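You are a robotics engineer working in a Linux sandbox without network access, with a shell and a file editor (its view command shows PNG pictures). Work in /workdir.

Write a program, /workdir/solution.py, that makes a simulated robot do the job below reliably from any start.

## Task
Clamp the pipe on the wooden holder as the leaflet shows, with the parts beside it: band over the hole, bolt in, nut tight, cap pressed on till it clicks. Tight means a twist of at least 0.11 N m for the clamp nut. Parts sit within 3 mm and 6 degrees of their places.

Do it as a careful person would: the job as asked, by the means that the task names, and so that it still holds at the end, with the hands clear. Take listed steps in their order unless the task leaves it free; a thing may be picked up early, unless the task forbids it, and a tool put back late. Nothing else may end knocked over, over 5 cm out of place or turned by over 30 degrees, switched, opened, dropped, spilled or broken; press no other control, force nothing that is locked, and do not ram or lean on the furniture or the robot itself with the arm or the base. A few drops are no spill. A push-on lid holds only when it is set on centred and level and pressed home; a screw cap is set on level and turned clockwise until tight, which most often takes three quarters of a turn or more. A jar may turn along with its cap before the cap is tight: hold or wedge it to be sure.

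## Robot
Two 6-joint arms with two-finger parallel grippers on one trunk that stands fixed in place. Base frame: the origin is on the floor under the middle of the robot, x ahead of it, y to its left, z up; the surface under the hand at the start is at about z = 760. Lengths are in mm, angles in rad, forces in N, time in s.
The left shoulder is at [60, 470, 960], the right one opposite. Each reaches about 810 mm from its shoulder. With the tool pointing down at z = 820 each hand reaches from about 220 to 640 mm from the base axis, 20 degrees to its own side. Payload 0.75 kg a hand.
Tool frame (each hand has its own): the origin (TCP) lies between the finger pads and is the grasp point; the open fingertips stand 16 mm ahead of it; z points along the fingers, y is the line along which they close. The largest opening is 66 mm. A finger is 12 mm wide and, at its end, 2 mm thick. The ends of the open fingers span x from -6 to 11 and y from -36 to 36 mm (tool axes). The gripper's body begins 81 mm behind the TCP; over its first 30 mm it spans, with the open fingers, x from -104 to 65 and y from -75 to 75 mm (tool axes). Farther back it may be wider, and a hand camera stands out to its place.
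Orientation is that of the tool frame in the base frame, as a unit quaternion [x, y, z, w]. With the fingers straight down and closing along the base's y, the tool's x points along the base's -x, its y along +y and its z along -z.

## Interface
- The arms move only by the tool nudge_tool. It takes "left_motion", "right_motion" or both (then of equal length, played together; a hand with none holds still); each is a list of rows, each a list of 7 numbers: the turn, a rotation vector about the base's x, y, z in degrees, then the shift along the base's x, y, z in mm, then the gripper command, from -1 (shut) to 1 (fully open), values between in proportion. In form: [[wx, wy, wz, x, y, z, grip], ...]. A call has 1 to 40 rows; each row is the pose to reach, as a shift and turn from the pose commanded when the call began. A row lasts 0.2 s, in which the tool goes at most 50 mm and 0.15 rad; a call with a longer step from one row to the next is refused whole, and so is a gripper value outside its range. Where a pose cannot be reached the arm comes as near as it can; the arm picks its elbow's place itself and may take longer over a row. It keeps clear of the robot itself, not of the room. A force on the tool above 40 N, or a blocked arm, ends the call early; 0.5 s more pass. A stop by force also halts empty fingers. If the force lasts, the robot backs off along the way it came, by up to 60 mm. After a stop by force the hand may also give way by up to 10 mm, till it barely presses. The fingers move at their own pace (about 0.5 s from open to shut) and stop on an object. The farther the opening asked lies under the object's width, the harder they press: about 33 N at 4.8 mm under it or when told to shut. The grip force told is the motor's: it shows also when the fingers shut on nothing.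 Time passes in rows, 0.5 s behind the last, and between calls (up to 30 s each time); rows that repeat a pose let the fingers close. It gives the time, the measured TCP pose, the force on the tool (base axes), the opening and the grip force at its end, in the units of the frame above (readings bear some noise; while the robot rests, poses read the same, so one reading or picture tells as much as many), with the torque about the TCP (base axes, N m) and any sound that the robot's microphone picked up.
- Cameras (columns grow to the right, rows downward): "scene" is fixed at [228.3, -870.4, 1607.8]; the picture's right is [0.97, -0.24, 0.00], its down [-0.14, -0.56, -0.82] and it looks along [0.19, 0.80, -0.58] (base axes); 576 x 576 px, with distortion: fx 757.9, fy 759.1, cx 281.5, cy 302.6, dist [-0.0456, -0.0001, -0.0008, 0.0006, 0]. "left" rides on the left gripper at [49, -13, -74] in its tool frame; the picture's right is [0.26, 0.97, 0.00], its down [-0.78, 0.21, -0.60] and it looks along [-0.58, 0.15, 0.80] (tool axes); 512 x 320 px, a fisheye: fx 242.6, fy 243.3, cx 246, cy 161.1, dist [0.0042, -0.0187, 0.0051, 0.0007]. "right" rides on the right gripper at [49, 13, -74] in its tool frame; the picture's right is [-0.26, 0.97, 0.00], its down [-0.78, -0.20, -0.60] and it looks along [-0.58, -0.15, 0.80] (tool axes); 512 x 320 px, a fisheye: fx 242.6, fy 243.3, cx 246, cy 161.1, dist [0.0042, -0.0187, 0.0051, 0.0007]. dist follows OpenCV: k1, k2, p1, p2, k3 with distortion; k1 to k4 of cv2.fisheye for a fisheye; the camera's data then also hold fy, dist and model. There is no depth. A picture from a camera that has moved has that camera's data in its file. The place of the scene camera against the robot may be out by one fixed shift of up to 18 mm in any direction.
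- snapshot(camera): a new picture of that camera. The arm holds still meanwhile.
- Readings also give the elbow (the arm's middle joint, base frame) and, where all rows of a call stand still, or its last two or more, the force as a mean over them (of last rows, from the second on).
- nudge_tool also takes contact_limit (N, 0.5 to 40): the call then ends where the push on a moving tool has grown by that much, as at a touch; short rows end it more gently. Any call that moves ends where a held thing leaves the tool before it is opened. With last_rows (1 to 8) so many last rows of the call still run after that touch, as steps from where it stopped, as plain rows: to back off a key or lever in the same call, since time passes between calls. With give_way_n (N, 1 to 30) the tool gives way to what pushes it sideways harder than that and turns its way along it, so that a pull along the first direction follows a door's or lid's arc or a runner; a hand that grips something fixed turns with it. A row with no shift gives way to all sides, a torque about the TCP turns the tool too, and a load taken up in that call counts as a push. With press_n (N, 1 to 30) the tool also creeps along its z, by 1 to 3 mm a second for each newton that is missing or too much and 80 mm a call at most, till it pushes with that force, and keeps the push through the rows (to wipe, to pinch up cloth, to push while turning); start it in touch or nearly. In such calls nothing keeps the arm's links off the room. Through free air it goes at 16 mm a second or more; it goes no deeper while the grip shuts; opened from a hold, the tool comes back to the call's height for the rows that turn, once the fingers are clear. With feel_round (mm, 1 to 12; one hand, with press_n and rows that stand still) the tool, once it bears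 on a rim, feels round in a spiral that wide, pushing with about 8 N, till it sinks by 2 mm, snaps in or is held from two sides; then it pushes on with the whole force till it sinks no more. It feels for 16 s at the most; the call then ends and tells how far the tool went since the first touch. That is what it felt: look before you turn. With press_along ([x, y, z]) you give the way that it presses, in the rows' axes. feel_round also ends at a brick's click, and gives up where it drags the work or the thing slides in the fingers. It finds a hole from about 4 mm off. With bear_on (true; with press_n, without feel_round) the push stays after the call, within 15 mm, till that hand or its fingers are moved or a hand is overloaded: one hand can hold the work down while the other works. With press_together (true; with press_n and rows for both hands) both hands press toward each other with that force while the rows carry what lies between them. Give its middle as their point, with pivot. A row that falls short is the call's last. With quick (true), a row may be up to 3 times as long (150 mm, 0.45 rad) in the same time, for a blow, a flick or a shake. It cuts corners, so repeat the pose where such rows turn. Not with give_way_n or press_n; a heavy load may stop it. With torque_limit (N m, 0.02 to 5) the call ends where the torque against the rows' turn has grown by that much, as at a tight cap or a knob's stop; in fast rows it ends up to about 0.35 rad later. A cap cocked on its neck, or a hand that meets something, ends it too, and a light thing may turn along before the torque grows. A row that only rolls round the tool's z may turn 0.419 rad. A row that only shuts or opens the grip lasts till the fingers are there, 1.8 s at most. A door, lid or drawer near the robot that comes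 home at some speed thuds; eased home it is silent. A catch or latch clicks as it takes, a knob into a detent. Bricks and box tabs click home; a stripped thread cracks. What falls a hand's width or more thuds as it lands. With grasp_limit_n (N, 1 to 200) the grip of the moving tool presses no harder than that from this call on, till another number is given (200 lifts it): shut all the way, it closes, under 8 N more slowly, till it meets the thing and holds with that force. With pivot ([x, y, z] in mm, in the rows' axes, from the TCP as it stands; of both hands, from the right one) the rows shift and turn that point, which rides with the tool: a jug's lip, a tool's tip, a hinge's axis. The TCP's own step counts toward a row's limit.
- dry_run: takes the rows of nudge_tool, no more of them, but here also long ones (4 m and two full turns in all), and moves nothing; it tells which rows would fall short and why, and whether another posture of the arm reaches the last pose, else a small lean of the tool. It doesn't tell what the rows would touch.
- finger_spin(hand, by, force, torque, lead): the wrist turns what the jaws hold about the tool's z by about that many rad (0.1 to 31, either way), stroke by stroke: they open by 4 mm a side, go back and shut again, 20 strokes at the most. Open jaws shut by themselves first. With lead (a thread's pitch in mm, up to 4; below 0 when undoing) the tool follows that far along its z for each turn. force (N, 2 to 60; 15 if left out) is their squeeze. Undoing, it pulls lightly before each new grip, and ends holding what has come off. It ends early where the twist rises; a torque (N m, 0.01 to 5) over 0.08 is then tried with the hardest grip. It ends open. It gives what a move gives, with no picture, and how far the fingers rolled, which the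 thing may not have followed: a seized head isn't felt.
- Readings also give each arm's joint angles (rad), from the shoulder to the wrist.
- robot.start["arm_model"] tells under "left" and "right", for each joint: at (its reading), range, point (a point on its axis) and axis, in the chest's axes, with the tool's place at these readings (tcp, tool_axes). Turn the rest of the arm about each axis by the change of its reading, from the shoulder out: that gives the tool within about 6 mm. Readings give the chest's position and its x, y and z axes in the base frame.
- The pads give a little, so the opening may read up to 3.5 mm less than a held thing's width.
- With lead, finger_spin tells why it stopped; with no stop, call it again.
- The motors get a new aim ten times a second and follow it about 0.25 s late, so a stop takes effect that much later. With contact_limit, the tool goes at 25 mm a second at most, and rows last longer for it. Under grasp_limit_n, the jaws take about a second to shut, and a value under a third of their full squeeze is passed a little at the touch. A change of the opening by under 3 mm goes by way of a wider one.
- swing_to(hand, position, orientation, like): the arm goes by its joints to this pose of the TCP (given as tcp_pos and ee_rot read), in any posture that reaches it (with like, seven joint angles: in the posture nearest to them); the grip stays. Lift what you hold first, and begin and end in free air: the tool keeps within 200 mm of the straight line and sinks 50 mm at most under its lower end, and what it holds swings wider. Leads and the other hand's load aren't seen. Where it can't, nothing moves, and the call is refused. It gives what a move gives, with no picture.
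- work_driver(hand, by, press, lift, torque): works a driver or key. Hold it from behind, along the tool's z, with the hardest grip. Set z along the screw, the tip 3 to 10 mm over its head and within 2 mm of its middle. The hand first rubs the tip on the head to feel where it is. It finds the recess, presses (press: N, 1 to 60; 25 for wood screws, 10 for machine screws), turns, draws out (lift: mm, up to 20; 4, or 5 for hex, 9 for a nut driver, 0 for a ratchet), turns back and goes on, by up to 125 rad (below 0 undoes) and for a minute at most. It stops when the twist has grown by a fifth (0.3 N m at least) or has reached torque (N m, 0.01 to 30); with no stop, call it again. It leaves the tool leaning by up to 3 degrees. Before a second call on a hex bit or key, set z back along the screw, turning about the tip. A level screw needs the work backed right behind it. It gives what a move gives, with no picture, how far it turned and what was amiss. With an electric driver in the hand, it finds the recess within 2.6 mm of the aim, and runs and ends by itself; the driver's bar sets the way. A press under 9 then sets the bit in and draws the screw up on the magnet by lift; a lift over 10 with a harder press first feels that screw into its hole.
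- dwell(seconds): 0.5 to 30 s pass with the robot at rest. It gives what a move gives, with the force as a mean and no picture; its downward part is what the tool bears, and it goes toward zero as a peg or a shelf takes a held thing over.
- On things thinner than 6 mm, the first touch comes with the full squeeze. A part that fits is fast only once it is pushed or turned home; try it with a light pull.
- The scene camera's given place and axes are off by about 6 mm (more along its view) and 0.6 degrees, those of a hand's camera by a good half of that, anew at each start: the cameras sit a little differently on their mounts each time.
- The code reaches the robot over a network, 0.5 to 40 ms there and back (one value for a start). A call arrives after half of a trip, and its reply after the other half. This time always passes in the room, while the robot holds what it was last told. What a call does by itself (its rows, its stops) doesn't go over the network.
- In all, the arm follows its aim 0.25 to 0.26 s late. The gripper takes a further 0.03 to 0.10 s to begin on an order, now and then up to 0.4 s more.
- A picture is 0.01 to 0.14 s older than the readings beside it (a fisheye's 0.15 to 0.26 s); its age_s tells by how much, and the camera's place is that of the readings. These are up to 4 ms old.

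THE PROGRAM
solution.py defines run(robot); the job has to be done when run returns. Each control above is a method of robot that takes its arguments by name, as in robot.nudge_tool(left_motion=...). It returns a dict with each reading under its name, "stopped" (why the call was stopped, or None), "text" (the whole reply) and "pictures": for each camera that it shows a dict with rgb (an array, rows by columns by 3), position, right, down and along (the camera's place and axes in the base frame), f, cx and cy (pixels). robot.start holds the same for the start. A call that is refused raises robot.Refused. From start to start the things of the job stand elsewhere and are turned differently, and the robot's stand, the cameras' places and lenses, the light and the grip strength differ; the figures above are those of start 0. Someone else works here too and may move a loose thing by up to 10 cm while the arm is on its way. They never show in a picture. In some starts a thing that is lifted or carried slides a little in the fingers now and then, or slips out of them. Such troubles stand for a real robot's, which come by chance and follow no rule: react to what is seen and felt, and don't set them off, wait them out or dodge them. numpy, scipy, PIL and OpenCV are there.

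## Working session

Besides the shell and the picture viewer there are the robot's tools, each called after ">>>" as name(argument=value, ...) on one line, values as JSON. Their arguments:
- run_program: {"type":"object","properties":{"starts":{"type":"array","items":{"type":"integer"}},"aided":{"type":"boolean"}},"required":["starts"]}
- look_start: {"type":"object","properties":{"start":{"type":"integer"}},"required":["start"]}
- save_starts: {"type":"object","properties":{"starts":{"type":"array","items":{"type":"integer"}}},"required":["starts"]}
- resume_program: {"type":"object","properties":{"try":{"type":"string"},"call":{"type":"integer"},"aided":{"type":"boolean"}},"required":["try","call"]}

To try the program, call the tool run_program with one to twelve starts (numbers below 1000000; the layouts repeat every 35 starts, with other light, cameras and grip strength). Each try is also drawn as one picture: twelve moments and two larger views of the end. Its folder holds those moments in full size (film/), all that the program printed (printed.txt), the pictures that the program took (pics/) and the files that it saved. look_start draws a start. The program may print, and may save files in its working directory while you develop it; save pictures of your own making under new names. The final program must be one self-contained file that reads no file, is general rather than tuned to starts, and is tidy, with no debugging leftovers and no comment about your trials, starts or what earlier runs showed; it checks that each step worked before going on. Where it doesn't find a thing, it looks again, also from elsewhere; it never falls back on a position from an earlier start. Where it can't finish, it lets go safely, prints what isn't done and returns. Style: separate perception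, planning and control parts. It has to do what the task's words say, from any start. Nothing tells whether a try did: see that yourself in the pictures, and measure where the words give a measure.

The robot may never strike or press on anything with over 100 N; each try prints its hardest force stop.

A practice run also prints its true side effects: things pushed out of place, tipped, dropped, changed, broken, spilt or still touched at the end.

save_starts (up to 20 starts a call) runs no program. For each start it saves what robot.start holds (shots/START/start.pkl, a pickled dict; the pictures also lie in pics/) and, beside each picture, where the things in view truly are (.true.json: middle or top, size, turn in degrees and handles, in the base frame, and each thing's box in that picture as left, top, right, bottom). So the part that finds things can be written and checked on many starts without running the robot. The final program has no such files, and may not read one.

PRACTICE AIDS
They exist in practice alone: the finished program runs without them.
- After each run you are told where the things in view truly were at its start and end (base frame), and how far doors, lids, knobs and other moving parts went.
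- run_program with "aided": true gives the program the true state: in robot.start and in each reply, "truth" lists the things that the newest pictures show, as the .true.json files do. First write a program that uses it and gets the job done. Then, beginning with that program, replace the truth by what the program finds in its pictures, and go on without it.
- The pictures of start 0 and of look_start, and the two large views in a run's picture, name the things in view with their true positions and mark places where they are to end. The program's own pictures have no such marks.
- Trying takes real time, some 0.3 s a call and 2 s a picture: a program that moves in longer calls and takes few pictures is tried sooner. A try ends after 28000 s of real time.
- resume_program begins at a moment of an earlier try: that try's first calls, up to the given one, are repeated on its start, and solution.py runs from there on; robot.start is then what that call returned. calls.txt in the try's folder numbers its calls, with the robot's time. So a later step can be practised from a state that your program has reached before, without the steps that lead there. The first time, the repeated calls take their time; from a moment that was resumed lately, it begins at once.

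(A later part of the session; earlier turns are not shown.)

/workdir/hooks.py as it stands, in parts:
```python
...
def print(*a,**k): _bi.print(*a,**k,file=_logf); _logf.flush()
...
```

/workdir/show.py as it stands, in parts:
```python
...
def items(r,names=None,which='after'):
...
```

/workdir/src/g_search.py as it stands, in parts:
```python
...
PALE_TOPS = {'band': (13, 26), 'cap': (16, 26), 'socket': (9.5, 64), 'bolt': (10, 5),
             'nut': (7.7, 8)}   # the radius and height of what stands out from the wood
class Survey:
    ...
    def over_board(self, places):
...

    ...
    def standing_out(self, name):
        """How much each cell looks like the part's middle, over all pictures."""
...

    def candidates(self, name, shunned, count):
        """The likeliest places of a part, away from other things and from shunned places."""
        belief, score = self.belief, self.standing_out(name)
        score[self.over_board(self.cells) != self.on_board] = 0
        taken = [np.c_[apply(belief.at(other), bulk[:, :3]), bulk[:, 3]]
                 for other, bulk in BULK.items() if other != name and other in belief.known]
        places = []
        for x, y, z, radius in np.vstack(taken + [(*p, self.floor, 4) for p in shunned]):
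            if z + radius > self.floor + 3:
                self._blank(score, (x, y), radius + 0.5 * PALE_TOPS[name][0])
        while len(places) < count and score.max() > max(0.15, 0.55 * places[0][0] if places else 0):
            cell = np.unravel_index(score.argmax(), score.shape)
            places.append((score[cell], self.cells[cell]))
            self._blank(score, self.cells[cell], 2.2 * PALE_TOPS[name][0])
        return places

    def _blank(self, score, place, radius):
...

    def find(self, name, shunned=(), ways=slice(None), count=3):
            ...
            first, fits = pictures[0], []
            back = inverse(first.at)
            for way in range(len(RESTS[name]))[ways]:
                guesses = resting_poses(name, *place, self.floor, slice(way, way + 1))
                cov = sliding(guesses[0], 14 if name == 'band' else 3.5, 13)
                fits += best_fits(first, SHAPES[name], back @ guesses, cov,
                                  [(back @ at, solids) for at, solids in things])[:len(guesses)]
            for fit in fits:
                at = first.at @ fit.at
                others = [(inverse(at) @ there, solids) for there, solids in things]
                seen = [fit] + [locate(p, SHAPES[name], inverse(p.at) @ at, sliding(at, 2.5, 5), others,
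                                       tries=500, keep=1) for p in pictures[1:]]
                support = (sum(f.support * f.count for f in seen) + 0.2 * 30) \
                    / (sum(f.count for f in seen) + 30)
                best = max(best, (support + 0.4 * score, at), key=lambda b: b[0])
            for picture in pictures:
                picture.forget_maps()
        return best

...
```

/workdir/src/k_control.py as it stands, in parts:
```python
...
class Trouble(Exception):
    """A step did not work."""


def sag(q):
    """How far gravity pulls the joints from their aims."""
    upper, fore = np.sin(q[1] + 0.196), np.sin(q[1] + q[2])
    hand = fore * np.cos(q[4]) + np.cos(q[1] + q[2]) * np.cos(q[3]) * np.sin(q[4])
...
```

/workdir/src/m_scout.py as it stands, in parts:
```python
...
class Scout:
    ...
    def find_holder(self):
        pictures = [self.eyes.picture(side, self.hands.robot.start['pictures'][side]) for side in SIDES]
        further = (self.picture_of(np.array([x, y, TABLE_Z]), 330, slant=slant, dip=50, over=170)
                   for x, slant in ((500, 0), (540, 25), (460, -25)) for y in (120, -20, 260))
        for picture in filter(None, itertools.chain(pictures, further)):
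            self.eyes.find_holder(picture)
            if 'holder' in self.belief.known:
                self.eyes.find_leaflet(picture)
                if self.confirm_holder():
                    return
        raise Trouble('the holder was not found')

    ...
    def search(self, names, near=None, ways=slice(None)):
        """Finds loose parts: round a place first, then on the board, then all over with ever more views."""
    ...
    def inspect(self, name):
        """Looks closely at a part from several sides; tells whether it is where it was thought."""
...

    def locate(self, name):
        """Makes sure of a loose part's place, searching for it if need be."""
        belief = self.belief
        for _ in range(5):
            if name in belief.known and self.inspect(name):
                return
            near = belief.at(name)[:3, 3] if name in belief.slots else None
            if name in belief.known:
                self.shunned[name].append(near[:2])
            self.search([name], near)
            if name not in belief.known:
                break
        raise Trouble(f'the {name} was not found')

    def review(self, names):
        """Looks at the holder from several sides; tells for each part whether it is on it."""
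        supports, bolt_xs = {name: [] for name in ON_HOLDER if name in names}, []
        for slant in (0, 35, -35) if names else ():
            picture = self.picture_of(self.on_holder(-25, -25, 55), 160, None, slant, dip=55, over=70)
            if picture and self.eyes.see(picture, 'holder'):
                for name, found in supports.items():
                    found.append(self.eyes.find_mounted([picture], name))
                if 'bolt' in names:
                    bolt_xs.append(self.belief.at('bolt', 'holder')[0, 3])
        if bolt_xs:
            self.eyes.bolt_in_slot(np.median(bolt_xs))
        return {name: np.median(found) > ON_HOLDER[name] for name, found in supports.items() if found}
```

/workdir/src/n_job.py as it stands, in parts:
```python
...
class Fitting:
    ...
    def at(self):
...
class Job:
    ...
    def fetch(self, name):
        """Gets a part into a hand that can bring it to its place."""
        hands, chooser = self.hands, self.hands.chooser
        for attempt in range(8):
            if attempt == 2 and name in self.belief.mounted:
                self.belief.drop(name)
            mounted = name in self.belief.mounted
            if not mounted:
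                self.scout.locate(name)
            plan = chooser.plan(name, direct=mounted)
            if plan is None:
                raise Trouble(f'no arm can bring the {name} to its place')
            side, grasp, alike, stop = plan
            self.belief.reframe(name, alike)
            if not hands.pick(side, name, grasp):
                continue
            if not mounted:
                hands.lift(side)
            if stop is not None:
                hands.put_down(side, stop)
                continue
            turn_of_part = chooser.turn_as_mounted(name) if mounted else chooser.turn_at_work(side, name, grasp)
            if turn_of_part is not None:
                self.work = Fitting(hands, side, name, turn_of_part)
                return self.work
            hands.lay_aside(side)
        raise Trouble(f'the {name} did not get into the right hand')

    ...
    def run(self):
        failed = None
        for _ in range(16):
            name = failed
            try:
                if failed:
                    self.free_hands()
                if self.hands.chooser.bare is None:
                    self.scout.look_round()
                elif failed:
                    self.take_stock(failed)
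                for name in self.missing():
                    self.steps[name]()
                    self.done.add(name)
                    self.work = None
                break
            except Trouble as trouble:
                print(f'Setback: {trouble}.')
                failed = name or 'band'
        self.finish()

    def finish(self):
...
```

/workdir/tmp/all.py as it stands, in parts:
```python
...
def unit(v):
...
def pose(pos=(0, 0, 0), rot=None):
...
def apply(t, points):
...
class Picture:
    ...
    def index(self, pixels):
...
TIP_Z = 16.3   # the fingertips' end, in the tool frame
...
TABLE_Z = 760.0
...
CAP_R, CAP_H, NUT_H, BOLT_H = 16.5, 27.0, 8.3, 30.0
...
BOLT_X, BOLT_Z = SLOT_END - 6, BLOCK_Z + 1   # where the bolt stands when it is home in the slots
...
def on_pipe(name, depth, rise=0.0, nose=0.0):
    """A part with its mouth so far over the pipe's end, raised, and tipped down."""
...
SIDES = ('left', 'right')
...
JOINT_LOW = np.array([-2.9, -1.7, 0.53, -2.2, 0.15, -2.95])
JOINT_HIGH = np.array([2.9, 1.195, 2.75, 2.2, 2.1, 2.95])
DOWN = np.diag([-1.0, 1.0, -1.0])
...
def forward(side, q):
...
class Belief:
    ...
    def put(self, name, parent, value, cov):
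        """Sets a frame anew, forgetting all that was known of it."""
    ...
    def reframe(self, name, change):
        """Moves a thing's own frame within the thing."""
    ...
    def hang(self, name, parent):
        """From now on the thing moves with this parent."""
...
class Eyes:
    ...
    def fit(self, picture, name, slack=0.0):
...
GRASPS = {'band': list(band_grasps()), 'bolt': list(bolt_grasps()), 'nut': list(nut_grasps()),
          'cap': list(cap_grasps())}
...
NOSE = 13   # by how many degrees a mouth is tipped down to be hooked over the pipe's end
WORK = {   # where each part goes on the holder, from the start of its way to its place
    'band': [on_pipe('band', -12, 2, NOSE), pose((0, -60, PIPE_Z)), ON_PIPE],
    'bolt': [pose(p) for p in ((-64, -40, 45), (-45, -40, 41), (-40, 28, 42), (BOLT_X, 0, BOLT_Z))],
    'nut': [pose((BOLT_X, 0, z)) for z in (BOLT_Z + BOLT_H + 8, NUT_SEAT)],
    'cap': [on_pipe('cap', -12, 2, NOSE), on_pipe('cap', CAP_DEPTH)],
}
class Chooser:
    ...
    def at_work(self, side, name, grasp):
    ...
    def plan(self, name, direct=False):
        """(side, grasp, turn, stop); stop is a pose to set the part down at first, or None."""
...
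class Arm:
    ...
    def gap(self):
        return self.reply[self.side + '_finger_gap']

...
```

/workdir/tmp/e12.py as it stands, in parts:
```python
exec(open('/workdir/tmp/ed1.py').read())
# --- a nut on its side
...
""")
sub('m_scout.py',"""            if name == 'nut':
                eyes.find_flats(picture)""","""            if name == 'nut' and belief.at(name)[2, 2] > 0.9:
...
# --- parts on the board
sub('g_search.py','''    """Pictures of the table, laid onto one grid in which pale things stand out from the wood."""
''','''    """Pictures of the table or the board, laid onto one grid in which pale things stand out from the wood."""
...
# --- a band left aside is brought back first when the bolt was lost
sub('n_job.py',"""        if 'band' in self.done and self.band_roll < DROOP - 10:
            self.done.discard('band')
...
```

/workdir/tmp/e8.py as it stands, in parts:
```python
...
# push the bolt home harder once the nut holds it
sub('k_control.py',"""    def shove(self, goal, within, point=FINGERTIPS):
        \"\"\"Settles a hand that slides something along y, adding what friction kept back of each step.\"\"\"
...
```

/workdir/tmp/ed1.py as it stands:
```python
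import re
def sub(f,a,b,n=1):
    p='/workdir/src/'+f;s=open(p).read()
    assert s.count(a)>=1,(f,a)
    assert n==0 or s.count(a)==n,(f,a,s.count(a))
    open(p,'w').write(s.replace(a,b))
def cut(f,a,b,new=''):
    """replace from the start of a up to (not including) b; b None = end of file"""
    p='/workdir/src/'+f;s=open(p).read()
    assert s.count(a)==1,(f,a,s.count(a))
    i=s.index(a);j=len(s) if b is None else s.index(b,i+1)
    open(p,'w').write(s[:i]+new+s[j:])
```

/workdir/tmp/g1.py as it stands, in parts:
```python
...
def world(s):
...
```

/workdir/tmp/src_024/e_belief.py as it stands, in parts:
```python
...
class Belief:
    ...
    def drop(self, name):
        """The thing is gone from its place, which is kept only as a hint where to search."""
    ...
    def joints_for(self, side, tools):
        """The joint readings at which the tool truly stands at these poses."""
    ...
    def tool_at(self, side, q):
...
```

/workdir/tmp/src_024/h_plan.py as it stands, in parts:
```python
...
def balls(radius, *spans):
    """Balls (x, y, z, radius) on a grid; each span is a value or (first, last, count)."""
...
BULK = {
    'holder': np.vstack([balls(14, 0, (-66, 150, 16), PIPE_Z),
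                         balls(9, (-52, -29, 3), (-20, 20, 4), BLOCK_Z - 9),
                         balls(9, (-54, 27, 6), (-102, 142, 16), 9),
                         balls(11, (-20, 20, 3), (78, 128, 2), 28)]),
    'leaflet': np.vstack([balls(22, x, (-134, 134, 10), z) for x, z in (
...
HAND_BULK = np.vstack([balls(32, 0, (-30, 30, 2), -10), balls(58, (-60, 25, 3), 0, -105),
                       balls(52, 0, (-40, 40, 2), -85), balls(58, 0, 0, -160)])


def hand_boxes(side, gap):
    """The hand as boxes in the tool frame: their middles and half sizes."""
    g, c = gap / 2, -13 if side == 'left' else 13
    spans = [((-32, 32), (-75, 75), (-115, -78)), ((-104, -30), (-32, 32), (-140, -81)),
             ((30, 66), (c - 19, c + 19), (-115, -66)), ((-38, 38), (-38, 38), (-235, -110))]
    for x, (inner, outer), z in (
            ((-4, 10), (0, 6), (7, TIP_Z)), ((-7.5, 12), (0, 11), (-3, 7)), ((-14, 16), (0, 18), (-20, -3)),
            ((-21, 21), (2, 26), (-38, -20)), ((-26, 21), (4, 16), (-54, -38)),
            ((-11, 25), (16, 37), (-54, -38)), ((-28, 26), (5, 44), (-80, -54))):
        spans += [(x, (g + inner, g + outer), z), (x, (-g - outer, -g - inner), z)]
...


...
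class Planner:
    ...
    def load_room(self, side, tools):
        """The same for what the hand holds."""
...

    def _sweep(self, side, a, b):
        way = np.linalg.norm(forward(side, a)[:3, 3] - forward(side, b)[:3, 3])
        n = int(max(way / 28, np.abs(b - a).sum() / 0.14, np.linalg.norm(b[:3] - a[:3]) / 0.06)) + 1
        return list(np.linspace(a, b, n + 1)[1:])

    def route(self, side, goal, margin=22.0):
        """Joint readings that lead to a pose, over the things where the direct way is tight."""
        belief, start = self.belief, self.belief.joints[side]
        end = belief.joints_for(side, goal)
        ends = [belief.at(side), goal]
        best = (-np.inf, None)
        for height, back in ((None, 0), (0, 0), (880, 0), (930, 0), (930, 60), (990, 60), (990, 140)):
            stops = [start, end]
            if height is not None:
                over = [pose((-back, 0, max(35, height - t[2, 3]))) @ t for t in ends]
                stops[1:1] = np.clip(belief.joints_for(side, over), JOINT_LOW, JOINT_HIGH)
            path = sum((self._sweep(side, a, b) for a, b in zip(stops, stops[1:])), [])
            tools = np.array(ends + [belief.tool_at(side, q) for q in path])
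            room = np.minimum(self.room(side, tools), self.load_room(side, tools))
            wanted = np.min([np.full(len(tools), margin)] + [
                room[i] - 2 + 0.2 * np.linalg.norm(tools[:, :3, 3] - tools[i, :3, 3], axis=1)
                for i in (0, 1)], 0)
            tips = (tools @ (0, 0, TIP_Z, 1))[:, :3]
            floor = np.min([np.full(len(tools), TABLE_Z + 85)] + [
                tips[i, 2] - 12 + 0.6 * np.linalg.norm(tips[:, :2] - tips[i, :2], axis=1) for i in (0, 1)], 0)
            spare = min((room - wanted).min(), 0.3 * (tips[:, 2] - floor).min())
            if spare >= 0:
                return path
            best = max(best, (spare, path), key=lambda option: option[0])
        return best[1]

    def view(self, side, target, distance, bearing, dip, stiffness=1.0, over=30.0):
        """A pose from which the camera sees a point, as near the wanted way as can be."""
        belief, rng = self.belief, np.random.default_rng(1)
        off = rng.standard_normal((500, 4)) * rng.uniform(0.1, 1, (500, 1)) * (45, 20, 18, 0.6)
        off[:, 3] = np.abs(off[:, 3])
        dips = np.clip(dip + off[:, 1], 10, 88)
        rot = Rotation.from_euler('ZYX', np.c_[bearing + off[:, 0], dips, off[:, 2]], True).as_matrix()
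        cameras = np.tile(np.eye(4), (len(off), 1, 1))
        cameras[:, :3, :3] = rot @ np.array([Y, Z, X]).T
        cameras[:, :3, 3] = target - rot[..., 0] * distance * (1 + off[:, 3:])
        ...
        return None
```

```bash
cd /workdir && cp -r src tmp/src_025 && echo '{}' > drops.json && cat > tmp/e13.py <<'EOF'
import sys; sys.path.insert(0,'/workdir/tmp')
from ed1 import *
cut('h_plan.py','    def _sweep(self, side, a, b):','    def view(self, side, target','''    def _sweep(self, side, a, b):
        way = np.linalg.norm(forward(side, a)[:3, 3] - forward(side, b)[:3, 3])
        pace = 16 if self.arms[side].holding else 28
        n = int(max(way / pace, np.abs(b - a).sum() / 0.14, np.linalg.norm(b[:3] - a[:3]) / 0.06)) + 1
        return list(np.linspace(a, b, n + 1)[1:])

    def _low_ways(self, side, start, end):
        """Stops on ways that keep a load close over the table, so that it cannot fall far."""
        belief, name = self.belief, self.arms[side].holding
        local = apply(belief.at(name, side), BULK[name][:, :3])
        first, last = (belief.tool_at(side, q)[:3, 3] for q in (start, end))
        across = unit(np.cross(last - first, Z))
        across *= np.copysign(1, across[0])
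        for height, beside in LOW_WAYS:
            stops = [pose(first + s * (last - first) + beside * across,
                          belief.tool_at(side, start + s ** 3 * (end - start))[:3, :3]) for s in (0.25, 0.75)]
            yield [pose((TABLE_Z + height - (apply(t, local)[:, 2] - BULK[name][:, 3]).min()) * Z) @ t
                   for t in stops]

    def _spare(self, side, ends, path, margin, height):
        """By how much a path keeps its margin to all things and its height; less will do near its ends."""
        tools = np.array(ends + [self.belief.tool_at(side, q) for q in path])
        room = np.minimum(self.room(side, tools), self.load_room(side, tools))
        wanted = np.min([np.full(len(tools), margin)] + [
            room[i] - 2 + 0.2 * np.linalg.norm(tools[:, :3, 3] - tools[i, :3, 3], axis=1) for i in (0, 1)], 0)
        tips = (tools @ (0, 0, TIP_Z, 1))[:, :3]
        floor = np.min([np.full(len(tools), TABLE_Z + height)] + [
            tips[i, 2] - 12 + 0.6 * np.linalg.norm(tips[:, :2] - tips[i, :2], axis=1) for i in (0, 1)], 0)
        return min((room - wanted).min(), 0.3 * (tips[:, 2] - floor).min())

    def route(self, side, goal):
        """Joint readings that lead to a pose, over or round the things where the direct way is tight."""
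        belief, start = self.belief, self.belief.joints[side]
        end, ends = belief.joints_for(side, goal), [belief.at(side), goal]
        ways = [([], 22, 85)] + [
            ([pose((-back, 0, max(35, height - t[2, 3]))) @ t for t in ends], 22, 85)
            for height, back in ((0, 0), (880, 0), (930, 0), (930, 60), (990, 60), (990, 140))]
        if self.arms[side].holding:
            ways[:0] = [(stops, 17, 30) for stops in self._low_ways(side, start, end)]
        best = (-np.inf, None)
        for stops, margin, height in ways:
            stops = [start, *(np.clip(belief.joints_for(side, t), JOINT_LOW, JOINT_HIGH) for t in stops), end]
            path = sum((self._sweep(side, a, b) for a, b in zip(stops, stops[1:])), [])
            spare = self._spare(side, ends, path, margin, height)
            if spare >= 0:
                return path
            best = max(best, (spare, path), key=lambda option: option[0])
        return best[1]

''')
sub('h_plan.py','''                       balls(52, 0, (-40, 40, 2), -85), balls(58, 0, 0, -160)])
''','''                       balls(52, 0, (-40, 40, 2), -85), balls(58, 0, 0, -160)])
LOW_WAYS = sorted(itertools.product((42, 58, 78, 100), (0, 45, -45, 90, -90)),   # height, and way to the side
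                  key=lambda way: way[0] + max(0.2 * way[1], -0.45 * way[1]))
''')
# false finds
sub('g_search.py','''    def candidates(self, name, shunned, count):
        """The likeliest places of a part, away from other things and from shunned places."""
        belief, score = self.belief, self.standing_out(name)
        score[self.over_board(self.cells) != self.on_board] = 0
        taken = [np.c_[apply(belief.at(other), bulk[:, :3]), bulk[:, 3]]
                 for other, bulk in BULK.items() if other != name and other in belief.known]
        places = []
        for x, y, z, radius in np.vstack(taken + [(*p, self.floor, 4) for p in shunned]):
            if z + radius > self.floor + 3:
                self._blank(score, (x, y), radius + 0.5 * PALE_TOPS[name][0])
''','''    def taken(self, name):
        """Balls that fill the other things, as far as they stand out over the floor."""
        found = np.vstack([np.c_[apply(self.belief.at(other), bulk[:, :3]), bulk[:, 3]]
                           for other, bulk in BULK.items() if other != name and other in self.belief.known])
        return found[found[:, 2] + found[:, 3] > self.floor + 3]

    def has_room(self, name, at):
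        """Whether a part can be at a pose, or would be inside another thing there."""
        own, taken = BULK[name], self.taken(name)
        apart = np.linalg.norm(apply(at, own[:, :3])[:, None] - taken[:, :3], axis=2)
        return np.all(apart > 0.6 * own[:, 3:] + np.minimum(taken[:, 3], 14))

    def candidates(self, name, shunned, count):
        """The likeliest places of a part, away from other things and from shunned places."""
        score, places = self.standing_out(name), []
        score[self.over_board(self.cells) != self.on_board] = 0
        for x, y, _, radius in [*self.taken(name), *((*p, self.floor, 4) for p in shunned)]:
            self._blank(score, (x, y), radius + 0.5 * PALE_TOPS[name][0])
''')
sub('g_search.py','''                at = first.at @ fit.at
''','''                at = first.at @ fit.at
                if self.on_board and not self.has_room(name, at):
                    continue
''')
sub('k_control.py','''    """A step did not work."""
''','''    """A step did not work."""


class Lost(Trouble):
    """A thing is not where a hand could get at it."""
''')
sub('m_scout.py',"raise Trouble('the holder was not found')","raise Lost('the holder was not found')")
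cut('m_scout.py','    def locate(self, name):','    def review(self','''    def shun(self, name):
        """What was taken for a part is something else."""
        self.shunned[name].append(self.belief.at(name)[:2, 3])
        self.belief.drop(name)

    def locate(self, name):
        """Makes sure of a loose part's place, searching for it if need be."""
        belief = self.belief
        for _ in range(5):
            if name in belief.known:
                if self.inspect(name):
                    return
                self.shun(name)
            self.search([name], belief.at(name)[:3, 3] if name in belief.slots else None)
            if name not in belief.known:
                break
        raise Lost(f'the {name} was not found')

''')
sub('n_job.py','''            if plan is None:
                raise Trouble(f'no arm can bring the {name} to its place')
''','''            if plan is None:
                if not mounted:
                    self.scout.shun(name)
                raise Lost(f'no arm can bring the {name} to its place')
''')
sub('n_job.py','''        failed = None
        for _ in range(16):
''','''        failed, patience = None, 16
        while patience > 0:
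''')
sub('n_job.py','''                failed = name or 'band'
''','''                failed = name or 'band'
                patience -= 5 if isinstance(trouble, Lost) else 1
''')
EOF
python3 tmp/e13.py && cat src/e_belief.py && cat tmp/g1.py && cat build.py
```

```text
# ======================================================================================
# Perception: one Kalman filter for the arms' hidden errors and the places of the things
# ======================================================================================

JOINT_OFFSETS = np.diag([20, 22, 25, 45, 30, 60.0]) ** 2 * 1e-6
WOBBLE = spread(0.9, 0.3)   # what joint offsets leave unexplained; it changes with the posture
MOUNT_ERROR = spread(2.8, 0.35)
FIT_ERROR = spread(0.15, 0.15)


class Belief:
    """A tree of frames: each tool hangs on its arm, and cameras and things on any frame."""

    def __init__(self):
        self.slots, self.parents, self.values, self.joints = {}, {}, {}, {}
        self.cov, self.known = np.zeros((0, 0)), set()
        self.mounted = set()   # the parts that are on the holder, in place or not

    def add_arm(self, side, q, mount):
        self.joints[side] = q
        self.put(side + ' arm', None, np.zeros(6), JOINT_OFFSETS)
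        self.put(side, side + ' arm', np.eye(4), WOBBLE)
        self.put(side + ' camera', side, mount, MOUNT_ERROR)

    def put(self, name, parent, value, cov):
        """Sets a frame anew, forgetting all that was known of it."""
        if name not in self.slots:
            self.slots[name] = slice(len(self.cov), len(self.cov) + 6)
            self.cov = np.pad(self.cov, (0, 6))
        slot = self.slots[name]
        self.known.add(name)
        self.parents[name], self.values[name] = parent, value
        self.cov[slot], self.cov[:, slot] = 0, 0
        self.cov[slot, slot] = cov

    def loosen(self, name, cov):
        self.cov[self.slots[name], self.slots[name]] += cov

    def drop(self, name):
        """The thing is gone from its place, which is kept only as a hint where to search."""
        self.known.discard(name)
        self.mounted.discard(name)

    def reframe(self, name, change):
        """Moves a thing's own frame within the thing."""
        rate, slot = np.eye(len(self.cov)), self.slots[name]
        rate[slot, slot] = adjoint(inverse(change))
        self.cov = rate @ self.cov @ rate.T
        self.values[name] = self.values[name] @ change

    def moved(self, side, q):
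        way = np.linalg.norm(q - self.joints[side])
        self.joints[side] = q
        kept, slot = np.exp(-way / 1.2 - min(way, 0.02)), self.slots[side]
        self.values[side] = twist_pose(kept * twist_of(self.values[side]))
        self.cov[slot] *= kept
        self.cov[:, slot] *= kept
        self.loosen(side, (1 - kept ** 2) * WOBBLE)

    def _trace(self, name):
        """A frame's pose in the base frame, and how it moves with the filter's state."""
        if name is None:
            return np.eye(4), np.zeros((6, len(self.cov)))
        at, rate = self._trace(self.parents[name])
        if name.endswith(' arm'):
            side = name.split()[0]
            at, _, rate[:, self.slots[name]] = chain(side, self.joints[side] + self.values[name])
        else:
            at = at @ self.values[name]
            rate[:, self.slots[name]] = adjoint(at)
        return at, rate

    def _relation(self, frame, name):
        (a, rate_a), (b, rate_b) = self._trace(frame), self._trace(name)
        return inverse(a) @ b, adjoint(inverse(b)) @ (rate_b - rate_a)

    def at(self, name, frame=None):
        return self._relation(frame, name)[0]

    def doubt(self, name, frame=None):
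        """The covariance of a thing's pose against a frame, in the thing's own axes."""
        rate = self._relation(frame, name)[1]
        return rate @ self.cov @ rate.T

    def hang(self, name, parent):
        """From now on the thing moves with this parent."""
        at, rate = self._relation(parent, name)
        change = np.eye(len(self.cov))
        change[self.slots[name]] = rate
        self.cov = change @ self.cov @ change.T
        self.parents[name], self.values[name] = parent, at

    def learn(self, frame, name, at, info, pull=np.zeros(6)):
        """Takes in that the thing was found at this pose in the frame, with this information."""
        before, step = dict(self.values), np.zeros(len(self.cov))
        for _ in range(3):
            expected, rate = self._relation(frame, name)
            shared = self.cov @ rate.T
            gain = shared @ np.linalg.inv(np.eye(6) + info @ (rate @ shared + FIT_ERROR))
            step = gain @ (pull + info @ (twist_of(inverse(expected) @ at) + rate @ step))
            for key, slot in self.slots.items():
                self.values[key] = before[key] + step[slot] if key.endswith(' arm') \
                    else before[key] @ twist_pose(step[slot])
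        self.cov -= gain @ info @ shared.T
        self.cov = (self.cov + self.cov.T) / 2

    def joints_for(self, side, tools):
        """The joint readings at which the tool truly stands at these poses."""
        return solve(side, np.asarray(tools) @ inverse(self.values[side])) \
            - self.values[side + ' arm']

    def tool_at(self, side, q):
        return forward(side, q + self.values[side + ' arm']) @ self.values[side]
import sys;sys.path.insert(0,'/workdir')
from dev import *
class R0: pass
H=json.load(open('/workdir/holder_true.json'));LF=json.load(open('/workdir/leaflet_true.json'))
NAMES={'band':'steel band clamp','bolt':'short carriage bolt','nut':'clamp nut','cap':'white end cap','socket':'tall socket'}
def true_pose(n,t):
    at=pose((*t['centre'][:2],TABLE_Z))@spin(Z,(t['yaw']+90*(n in('band','leaflet','nut')))*DEG)
    if n=='leaflet': return at
    at=at@RESTS[n][0][0]
    if n=='band': at[:2,3]+=16*at[:2,0]
    return at
def world(s):
    r=R0();r.start=pickle.load(open(f'/workdir/shots/{s}/start.pkl','rb'))
    B=Belief();A={k:Arm(r,B,k) for k in SIDES};P=Planner(B,A);C=Chooser(B,P)
    T={t['name']:t for c in('scene','left','right') for t in json.load(open(f'/workdir/shots/{s}/pics/000_{c}.true.json'))['things']}
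    B.put('holder',None,pose((*H[s][:2],TABLE_Z)),np.eye(6))
    for n,w in NAMES.items(): B.put(n,None,true_pose(n,T[w]),np.eye(6))
    B.put('leaflet',None,true_pose('leaflet',T['clamp leaflet']) if 'clamp leaflet' in T else B.at('holder')@pose((*LF[s][:2],0))@spin(Z,LF[s][2]),np.eye(6))
    C.bare=lambda p:np.minimum(p[:,0]-(H[s][0]-200),p[:,1]+400)
    return B,A,P,C
if __name__=='__main__':
  for s in (sys.argv[1:] or H):
    B,A,P,C=world(s);o='%2s %s'%(s,np.round(H[s][:2]));t0=time.time()
    for n in('band','bolt','nut','cap'):
        o+=' |'
        for k in range(4):
            p=C.plan(n)
            if p is None: o+=' NONE';break
            side,g,al,stop=p;B.reframe(n,al);tool=B.at(n)@g.at
            o+=' %s%d q%.2f'%(side[0],GRASPS[n].index(g),solve(side,tool)[2])
            if stop is None:
                c,al=C.at_work(side,n,g);o+=' w%.2f c%.1f'%(solve(side,B.at('holder')@WORK[n]@al@g.at)[:,2].min(),c)
                B.put(n,None,B.at('holder')@WORK[n][-1],np.eye(6));break
            o+=' >%s%s'%((stop[:2,3]-H[s][:2]).round().astype(int),'' if stop[2,2]>.9 else 'LYING' if stop[2,2]>-.5 else 'UP');B.put(n,None,stop,np.eye(6))
    print(o,'%.0fs'%(time.time()-t0),flush=True)
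import glob,sys
src=''.join(open(f).read() for f in sorted(glob.glob('/workdir/src/[a-z]_*.py')))
for f in sys.argv[1:]: src+='\n\n'+open(f).read()
open('/workdir/solution.py','w').write(src)
compile(src,'solution.py','exec')
```

```bash
cd /workdir && cat > tmp/g3.py <<'EOF'
import sys;sys.path.insert(0,'/workdir/tmp')
from g1 import *
APP={'band':on_pipe('band',-18,5,NOSE),'cap':on_pipe('cap',-18,5,NOSE),'bolt':pose((-43,28,82)),'nut':pose((BOLT_X,0,BOLT_Z+BOLT_H+25))}
for s in (sys.argv[1:] or H):
    B,A,P,C=world(s);o='%2s'%s;t0=time.time()
    for sd in SIDES: B.joints[sd]=B.joints_for(sd,pose((290, 340 if sd == 'left' else -330, 1040), DOWN))
    home=dict(B.joints)
    for n in('band','bolt','nut','cap'):
        o+=' |'
        for k in range(4):
            side,g,al,stop=C.plan(n);B.reframe(n,al);tool=B.at(n)@g.at
            B.joints[side]=B.joints_for(side,tool);B.hang(n,side);A[side].holding=n;A[side].reply=dict(A[side].reply);A[side].reply[side+'_finger_gap']=g.width
            B.joints[side]=B.joints_for(side,pose(35*Z)@tool)
            if stop is None:
                c,al=C.at_work(side,n,g);goal=B.at('holder')@APP[n]@al@g.at
            else: goal=pose(25*Z)@stop@g.at
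            cnt=[0];f=P._spare
            def sp(*a): cnt[0]+=1;return f(*a)
            P._spare=sp;t1=time.time();path=P.route(side,goal);t1=time.time()-t1;del P._spare
            loc=apply(B.at(n,side),BULK[n][:,:3]);hs=[(apply(B.tool_at(side,q),loc)[:,2]-BULK[n][:,3]).min()-760 for q in path]
            o+=' %s%d w%d n%d h%.0f/%.0f'%(side[0],GRASPS[n].index(g),cnt[0],len(path),np.mean(hs),max(hs))
            A[side].holding=None;B.joints[side]=home[side];A[side].reply[side+'_finger_gap']=66
            if stop is None:
                B.put(n,None,B.at('holder')@WORK[n][-1],np.eye(6));break
            B.put(n,None,stop,np.eye(6))
    print(o,flush=True)
EOF
cd tmp && time ../py g3.py
```

```text
 0 | r22 w1 n31 h38/42 l42 w9 n45 h47/58 l38 w24 n58 h119/144 | l0 w8 n13 h69/78 | l1 w13 n19 h70/86 | r5 w2 n32 h34/42
 1 | r13 w1 n21 h37/42 l38 w3 n28 h51/58 | l2 w8 n17 h71/79 | l0 w13 n17 h73/86 | r5 w5 n29 h34/42
 2 | r27 w1 n32 h38/42 r20 w1 n43 h36/42 | r11 w8 n19 h73/79 | l3 w15 n17 h89/100 | r11 w2 n39 h35/42
 3 | r14 w3 n23 h50/58 l38 w3 n27 h51/58 | r0 w1 n8 h34/42 l1 w8 n14 h70/78 | l0 w13 n17 h74/86 | r5 w11 n37 h42/78
 4 | r49 w2 n50 h27/42 l38 w8 n49 h64/78 | l0 w5 n15 h49/73 | l7 w1 n9 h36/42 l0 w7 n29 h59/86 | r11 w1 n29 h30/42 l14 w1 n20 h40/42
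 5 | r12 w1 n12 h42/42 | r14 w8 n20 h73/79 | r2 w11 n27 h76/86 | r11 w1 n35 h38/42
 6 | r12 w1 n14 h41/42 | r9 w8 n21 h73/80 | l6 w2 n33 h35/42 r1 w8 n13 h74/86 | r10 w1 n35 h41/42
 7 | r14 w1 n12 h41/42 | l10 w5 n17 h44/73 | l1 w11 n18 h74/86 | r11 w1 n35 h38/42
 8 | r16 w3 n16 h52/58 | l1 w5 n19 h48/73 | r7 w1 n18 h35/42 l0 w13 n20 h74/86 | r10 w1 n36 h40/42
 9 | r48 w1 n24 h38/42 l38 w3 n19 h52/58 | l2 w8 n19 h72/78 | l1 w11 n14 h73/86 | r5 w8 n37 h41/78
10 | r14 w1 n11 h37/42 l44 w16 n46 h72/100 l38 w24 n58 h119/144 | l0 w8 n14 h70/78 | r1 w1 n12 h36/42 l0 w8 n13 h74/86 | r5 w8 n36 h40/78
11 | l33 w1 n12 h41/42 | l0 w8 n12 h71/78 | l0 w13 n16 h72/86 | r11 w1 n35 h36/42 l2 w1 n16 h40/42
12 | r27 w1 n33 h37/42 r22 w1 n47 h35/42 | r0 w1 n13 h35/42 l10 w8 n14 h70/78 | l1 w15 n13 h86/100 | r11 w1 n31 h40/42
13 | r20 w1 n13 h42/42 | r0 w1 n14 h35/42 l1 w8 n13 h69/78 | l0 w13 n21 h72/86 | r11 w1 n31 h40/42
14 | l35 w1 n12 h41/42 | l0 w8 n14 h70/78 | l0 w11 n16 h72/86 | l11 w1 n33 h30/42 l2 w5 n17 h40/42
15 | r12 w1 n19 h41/42 | l10 w5 n18 h47/73 | l1 w11 n20 h75/86 | r11 w1 n33 h38/42
16 | r29 w1 n22 h37/42 l38 w13 n46 h65/78 | l1 w8 n19 h72/78 | l0 w11 n20 h75/86 | r5 w2 n36 h35/42
17 | r12 w1 n36 h34/42 r22 w8 n39 h61/78 | l10 w3 n15 h60/73 | l1 w11 n21 h75/86 | r11 w1 n29 h40/42
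18 | r29 w1 n15 h38/42 l36 w1 n20 h40/42 | l0 w8 n18 h71/78 | l0 w11 n18 h75/86 | r11 w2 n43 h38/42
19 | r15 w1 n12 h41/42 | r10 w8 n25 h74/80 | r2 w13 n23 h76/86 | r11 w5 n27 h40/42
21 | r22 w1 n17 h41/42 | l6 w8 n18 h73/78 | r0 w1 n10 h35/42 l1 w13 n25 h75/86 | r11 w3 n43 h36/58
22 | r18 w1 n24 h37/42 l36 w3 n27 h51/58 | l1 w8 n18 h70/79 | l0 w8 n13 h74/86 | r5 w1 n30 h40/42
23 | r22 w2 n22 h42/43 | l2 w5 n23 h48/73 | l1 w11 n25 h76/86 | r5 w1 n25 h34/42
24 | r48 w5 n35 h35/42 l38 w24 n56 h119/144 | r0 w1 n11 h34/42 l9 w8 n16 h71/78 | l0 w13 n18 h72/86 | r5 w11 n39 h43/78
25 | r22 w1 n11 h38/42 l40 w1 n13 h41/42 | l1 w8 n16 h71/78 | l0 w13 n30 h76/86 | l4 w9 n53 h41/59 l2 w10 n37 h40/42
26 | r20 w1 n20 h36/42 l44 w17 n48 h70/100 l38 w24 n57 h117/144 | l0 w8 n16 h71/78 | l1 w11 n23 h70/86 | r5 w11 n38 h41/78
27 | r20 w1 n26 h36/42 l38 w3 n38 h50/58 | l0 w5 n16 h48/73 | l0 w11 n19 h72/86 | r5 w2 n27 h36/42
28 | r20 w1 n13 h41/42 | r0 w1 n15 h35/42 l1 w5 n15 h47/73 | l0 w8 n10 h72/86 | r11 w2 n42 h30/42
29 | r9 w2 n35 h37/42 l49 w9 n54 h42/58 l38 w24 n63 h127/144 | l1 w9 n24 h54/73 | l0 w11 n15 h73/86 | r5 w11 n37 h44/78
30 | r9 w1 n21 h37/42 l38 w8 n32 h66/78 | l0 w2 n13 h47/73 | l0 w11 n23 h71/86 | r5 w11 n38 h43/78
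31 | r14 w1 n13 h42/42 | r10 w10 n40 h48/73 | l1 w11 n20 h75/86 | r11 w1 n36 h38/42
32 | r9 w3 n26 h49/58 l33 w1 n16 h41/42 | l0 w8 n16 h72/78 | l0 w13 n18 h72/86 | r5 w2 n34 h35/42
33 | r10 w2 n23 h41/42 | r9 w8 n21 h72/79 | r0 w8 n12 h73/86 | r11 w2 n40 h39/42
34 | l31 w1 n6 h42/42 | l0 w5 n15 h47/73 | l0 w8 n12 h73/86 | r11 w1 n33 h36/42 l2 w1 n16 h40/42
real	1m8.041s
user	1m7.484s
sys	0m0.460s
```

```bash
cd /workdir && cat > tmp/e14.py <<'EOF'
import sys; sys.path.insert(0,'/workdir/tmp')
from ed1 import *
cut('h_plan.py','    def _low_ways(self, side, start, end):','    def _spare(self','''    def _low_ways(self, side, start, end):
        """Stops on ways that keep a load close over the table, so that it cannot fall far."""
        belief, name = self.belief, self.arms[side].holding
        local = apply(belief.at(name, side), BULK[name][:, :3])
        first, last = (belief.tool_at(side, q)[:3, 3] for q in (start, end))
        across = unit(np.cross(last - first, Z))
        across *= np.copysign(1, across[0])
        heights, ways = np.arange(42, 140, 12), []
        for beside in (0, 45, -45, 90, -90):
            tools = []
            for s in (0.22, 0.5, 0.78):
                tool = pose(first + s * (last - first) + beside * across,
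                            belief.tool_at(side, start + s ** 3 * (end - start))[:3, :3])
                bottom = (apply(tool, local)[:, 2] - BULK[name][:, 3]).min() - TABLE_Z
                tools += [pose((height - bottom) * Z) @ tool for height in heights]
            room = np.minimum(self.room(side, tools), self.load_room(side, tools)).reshape(3, -1)
            for margin in (19, 30, 42):
                lowest = (room > np.minimum(margin, room.max(1, keepdims=True) - 1)).argmax(1)
                ways.append((heights[lowest].mean() + max(0.12 * beside, -0.3 * beside),
                             [tools[k * len(heights) + i] for k, i in enumerate(lowest)]))
        return [stops for _, stops in sorted(ways, key=lambda way: way[0])]

''')
cut('h_plan.py','LOW_WAYS = ','\n\ndef hand_boxes')
EOF
python3 tmp/e14.py && sed -n 22,32p src/h_plan.py && cd tmp && sed -i "s/h%.0f\/%.0f'%(side\[0\],GRASPS\[n\].index(g),cnt\[0\],len(path),np.mean(hs),max(hs))/h%.0f\/%.0f %.1fs'%(side[0],GRASPS[n].index(g),cnt[0],len(path),np.mean(hs),max(hs),t1)/" g3.py && time ../py g3.py 0 1 2 3 4 6 10 17 24 25 26 29 30 33
```

```text
    'nut': balls(8.3, 0, 0, 1.5),
    'cap': balls(17.5, 0, 0, (4, 12, 2)),
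    'socket': balls(10.5, 0, 0, (5, 56, 6)),
}
HAND_BULK = np.vstack([balls(32, 0, (-30, 30, 2), -10), balls(58, (-60, 25, 3), 0, -105),
                       balls(52, 0, (-40, 40, 2), -85), balls(58, 0, 0, -160)])


def hand_boxes(side, gap):
    """The hand as boxes in the tool frame: their middles and half sizes."""
    g, c = gap / 2, -13 if side == 'left' else 13
 0 | r22 w1 n32 h39/43 0.1s l42 w2 n45 h39/54 0.2s l38 w19 n58 h119/144 1.0s | l0 w2 n14 h59/90 0.1s | l1 w5 n12 h75/102 0.2s | r5 w3 n32 h37/42 0.1s
 1 | r13 w1 n23 h38/42 0.1s l38 w6 n28 h51/66 0.3s | l2 w4 n29 h44/73 0.1s | l0 w3 n10 h71/90 0.1s | r5 w8 n31 h36/42 0.3s
 2 | r27 w1 n32 h38/42 0.1s r20 w1 n44 h38/42 0.1s | r11 w2 n20 h64/78 0.1s | l3 w5 n16 h70/90 0.2s | r11 w2 n41 h39/42 0.1s
 3 | r14 w2 n24 h45/66 0.1s l38 w3 n27 h51/66 0.2s | r0 w1 n9 h35/42 0.1s l1 w1 n14 h54/78 0.1s | l0 w2 n12 h70/90 0.1s | r5 w19 n31 h100/144 0.6s
 4 | r49 w1 n51 h31/42 0.1s l38 w6 n48 h53/66 0.3s | l0 w1 n11 h58/78 0.1s | l7 w1 n9 h36/42 0.1s l0 w6 n15 h66/90 0.2s | r11 w1 n31 h32/42 0.1s l14 w1 n22 h41/42 0.1s
 6 | r12 w1 n14 h41/42 0.1s | r9 w1 n21 h56/78 0.1s | l6 w1 n29 h37/54 0.1s r1 w9 n15 h80/90 0.3s | r10 w1 n36 h41/42 0.1s
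10 | r14 w1 n12 h38/42 0.1s l44 w6 n47 h66/102 0.3s l38 w19 n58 h119/144 1.0s | l0 w2 n15 h58/90 0.1s | r1 w1 n11 h37/42 0.1s l0 w2 n13 h61/90 0.1s | r5 w19 n30 h97/144 0.6s
17 | r12 w1 n36 h35/42 0.1s r22 w4 n40 h47/66 0.2s | l10 w1 n18 h48/73 0.1s | l1 w1 n21 h64/86 0.1s | r11 w1 n28 h41/42 0.1s
24 | r48 w1 n38 h36/42 0.1s l38 w12 n54 h81/102 0.6s | r0 w1 n12 h35/42 0.1s l9 w1 n16 h53/78 0.1s | l0 w7 n11 h71/102 0.2s | r5 w19 n34 h98/144 0.7s
25 | r22 w1 n12 h38/42 0.1s l40 w1 n13 h41/42 0.1s | l1 w1 n15 h56/78 0.1s | l0 w3 n31 h62/86 0.2s | l4 w6 n56 h41/54 0.3s l2 w2 n38 h40/42 0.1s
26 | r20 w1 n22 h36/42 0.1s l44 w11 n49 h64/90 0.5s l38 w19 n57 h117/144 1.1s | l0 w2 n15 h55/78 0.1s | l1 w1 n10 h67/90 0.1s | r5 w19 n33 h97/144 0.7s
29 | r9 w1 n34 h38/42 0.1s l49 w2 n55 h33/43 0.2s l38 w19 n63 h127/144 1.0s | l1 w5 n32 h44/73 0.2s | l0 w2 n14 h66/90 0.1s | r5 w19 n32 h98/144 0.7s
30 | r9 w1 n22 h38/42 0.1s l38 w3 n33 h49/66 0.2s | l0 w1 n14 h50/73 0.1s | l0 w4 n14 h63/90 0.1s | r5 w9 n37 h33/54 0.3s
33 | r10 w1 n24 h41/42 0.1s | r9 w1 n21 h56/78 0.1s | r0 w1 n12 h55/86 0.1s | r11 w1 n37 h40/42 0.1s
real	0m36.135s
user	0m35.929s
sys	0m0.193s
```

```bash
cd /workdir && cat > tmp/e15.py <<'EOF'
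import sys; sys.path.insert(0,'/workdir/tmp')
from ed1 import *
sub('h_plan.py',"        for beside in (0, 45, -45, 90, -90):\n","        for beside, late in itertools.product((0, 45, -45, 90, -90), (3, 0.7)):   # when the hand turns\n")
sub('h_plan.py',"start + s ** 3 * (end - start)","start + s ** late * (end - start)")
sub('h_plan.py',"for margin in (19, 30, 42):","for margin in (19, 32, 50):")
sub('h_plan.py',"heights[lowest].mean() + max(0.12 * beside, -0.3 * beside),","heights[lowest].mean() + max(0.12 * beside, -0.3 * beside) - 4 * late,")
EOF
python3 tmp/e15.py && cd tmp && time ../py g3.py
```

```text
 0 | r22 w1 n32 h39/43 0.1s l42 w5 n45 h45/66 0.3s l38 w27 n54 h72/102 1.5s | l0 w2 n14 h59/90 0.1s | l1 w5 n11 h61/90 0.2s | r5 w3 n32 h37/42 0.2s
 1 | r13 w1 n23 h38/42 0.1s l38 w8 n29 h56/66 0.4s | l2 w7 n29 h44/73 0.3s | l0 w4 n10 h71/90 0.2s | r5 w5 n22 h36/42 0.2s
 2 | r27 w1 n32 h38/42 0.2s r20 w1 n44 h38/42 0.2s | r11 w2 n20 h64/78 0.1s | l3 w10 n17 h77/102 0.3s | r11 w2 n41 h39/42 0.2s
 3 | r14 w2 n25 h42/54 0.2s l38 w3 n24 h43/54 0.2s | r0 w1 n9 h35/42 0.1s l1 w1 n14 h54/78 0.1s | l0 w3 n12 h70/90 0.2s | r5 w5 n21 h36/42 0.3s
 4 | r49 w1 n51 h31/42 0.2s l38 w4 n40 h41/54 0.3s | l0 w1 n11 h58/78 0.1s | l7 w1 n9 h36/42 0.1s l0 w7 n19 h57/86 0.3s | r11 w1 n31 h32/42 0.1s l14 w1 n22 h41/42 0.1s
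 5 | r12 w1 n12 h42/42 0.2s | r14 w1 n28 h48/73 0.1s | r2 w2 n27 h60/86 0.2s | r11 w2 n28 h37/42 0.2s
 6 | r12 w1 n14 h41/42 0.1s | r9 w1 n21 h56/78 0.1s | l6 w1 n29 h37/54 0.1s r1 w15 n15 h83/102 0.5s | r10 w1 n36 h41/42 0.2s
 7 | r14 w1 n14 h41/42 0.2s | l10 w1 n18 h45/73 0.1s | l1 w2 n17 h69/90 0.2s | r11 w1 n38 h39/42 0.1s
 8 | r16 w1 n17 h45/54 0.2s | l1 w1 n19 h47/73 0.1s | r7 w1 n18 h36/42 0.1s l0 w4 n12 h55/86 0.2s | r10 w1 n37 h40/42 0.1s
 9 | r48 w1 n25 h38/42 0.2s l38 w1 n19 h44/54 0.2s | l2 w7 n30 h45/73 0.3s | l1 w7 n11 h75/90 0.3s | r5 w5 n25 h36/42 0.2s
10 | r14 w1 n12 h38/42 0.1s l44 w3 n47 h58/102 0.3s l38 w34 n58 h119/144 1.8s | l0 w2 n15 h58/90 0.1s | r1 w1 n11 h37/42 0.1s l0 w2 n13 h61/90 0.2s | r5 w5 n23 h36/42 0.3s
11 | l33 w1 n12 h42/42 0.2s | l0 w2 n13 h58/90 0.1s | l0 w2 n9 h65/90 0.2s | r11 w1 n37 h37/42 0.1s l2 w1 n18 h40/42 0.1s
12 | r27 w1 n33 h38/42 0.2s r22 w1 n49 h37/42 0.2s | r0 w1 n14 h36/42 0.1s l10 w1 n14 h54/78 0.1s | l1 w6 n11 h76/102 0.2s | r11 w1 n31 h40/42 0.1s
13 | r20 w1 n14 h42/42 0.1s | r0 w1 n15 h36/42 0.1s l1 w1 n13 h55/78 0.1s | l0 w2 n17 h71/90 0.2s | r11 w1 n32 h40/42 0.2s
14 | l35 w1 n12 h41/42 0.2s | l0 w1 n13 h55/78 0.1s | l0 w4 n18 h60/86 0.2s | l11 w1 n35 h33/42 0.1s l2 w2 n18 h40/42 0.2s
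15 | r12 w1 n18 h42/42 0.2s | l10 w1 n12 h52/73 0.1s | l1 w4 n27 h60/86 0.2s | r11 w1 n36 h39/42 0.1s
16 | r29 w1 n23 h38/42 0.2s l38 w7 n45 h54/90 0.4s | l1 w4 n19 h60/90 0.2s | l0 w3 n20 h61/86 0.2s | r5 w3 n36 h37/42 0.2s
17 | r12 w1 n36 h35/42 0.2s r22 w4 n40 h47/66 0.3s | l10 w1 n18 h48/73 0.1s | l1 w1 n21 h64/86 0.1s | r11 w1 n28 h41/42 0.1s
18 | r29 w1 n16 h38/42 0.2s l36 w1 n20 h41/42 0.2s | l0 w1 n17 h59/78 0.1s | l0 w10 n17 h57/86 0.3s | r11 w3 n46 h35/42 0.3s
19 | r15 w1 n12 h41/42 0.2s | r10 w1 n25 h58/78 0.1s | r2 w9 n19 h82/102 0.3s | r11 w2 n29 h40/42 0.2s
21 | r22 w1 n17 h41/42 0.1s | l6 w1 n18 h62/78 0.1s | r0 w1 n9 h36/42 0.1s l1 w22 n19 h86/102 0.7s | r11 w5 n28 h37/42 0.3s
22 | r18 w1 n25 h38/42 0.2s l36 w1 n28 h45/54 0.2s | l1 w1 n19 h53/78 0.1s | l0 w3 n13 h54/86 0.2s | r5 w1 n30 h45/54 0.1s
23 | r22 w2 n23 h42/43 0.2s | l2 w1 n24 h47/73 0.1s | l1 w3 n24 h66/90 0.3s | r5 w1 n25 h36/42 0.1s
24 | r48 w1 n38 h36/42 0.2s l38 w16 n47 h50/66 0.9s | r0 w1 n12 h35/42 0.1s l9 w1 n16 h53/78 0.2s | l0 w9 n11 h71/102 0.3s | r5 w5 n24 h36/42 0.3s
25 | r22 w1 n12 h38/42 0.1s l40 w1 n13 h41/42 0.2s | l1 w1 n15 h56/78 0.1s | l0 w3 n31 h62/86 0.2s | l4 w9 n56 h41/54 0.4s l2 w3 n38 h40/42 0.2s
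26 | r20 w1 n22 h36/42 0.1s l44 w16 n49 h64/90 0.8s l38 w34 n57 h117/144 1.9s | l0 w2 n15 h58/90 0.1s | l1 w1 n10 h67/90 0.2s | r5 w5 n25 h36/42 0.3s
27 | r20 w1 n28 h37/42 0.1s l38 w1 n37 h40/42 0.2s | l0 w1 n13 h52/73 0.1s | l0 w18 n15 h80/102 0.5s | r5 w2 n29 h37/42 0.2s
28 | r20 w1 n12 h42/42 0.1s | r0 w1 n17 h36/42 0.1s l1 w1 n10 h52/73 0.2s | l0 w7 n11 h71/102 0.3s | r11 w3 n46 h36/42 0.2s
29 | r9 w1 n34 h38/42 0.2s l49 w2 n55 h33/43 0.2s l38 w18 n53 h69/102 1.0s | l1 w5 n32 h44/73 0.2s | l0 w2 n14 h66/90 0.2s | r5 w5 n24 h36/42 0.3s
30 | r9 w1 n22 h38/42 0.2s l38 w3 n33 h49/66 0.3s | l0 w1 n14 h50/73 0.2s | l0 w4 n14 h63/90 0.3s | r5 w5 n23 h36/42 0.3s
31 | r14 w1 n14 h42/42 0.2s | r10 w2 n39 h58/78 0.2s | l1 w2 n17 h66/90 0.2s | r11 w1 n36 h39/42 0.1s
32 | r9 w1 n26 h41/54 0.2s l33 w1 n15 h42/42 0.2s | l0 w1 n15 h69/78 0.1s | l0 w1 n12 h71/90 0.2s | r5 w3 n35 h37/42 0.2s
33 | r10 w1 n24 h41/42 0.2s | r9 w1 n21 h56/78 0.1s | r0 w1 n12 h55/86 0.1s | r11 w1 n37 h40/42 0.1s
34 | l31 w1 n7 h46/54 0.2s | l0 w1 n15 h47/73 0.1s | l0 w1 n13 h57/86 0.1s | r11 w1 n34 h37/42 0.1s l2 w1 n18 h40/42 0.1s
real	1m19.830s
user	1m19.288s
sys	0m0.508s
```

```bash
cd /workdir && python3 build.py hooks.py && python3 lint.py | grep -v "unknown attribute"
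```

```text
unused globals ['run']
unused methods []
unused attrs []
lines 2772 longest 119
```

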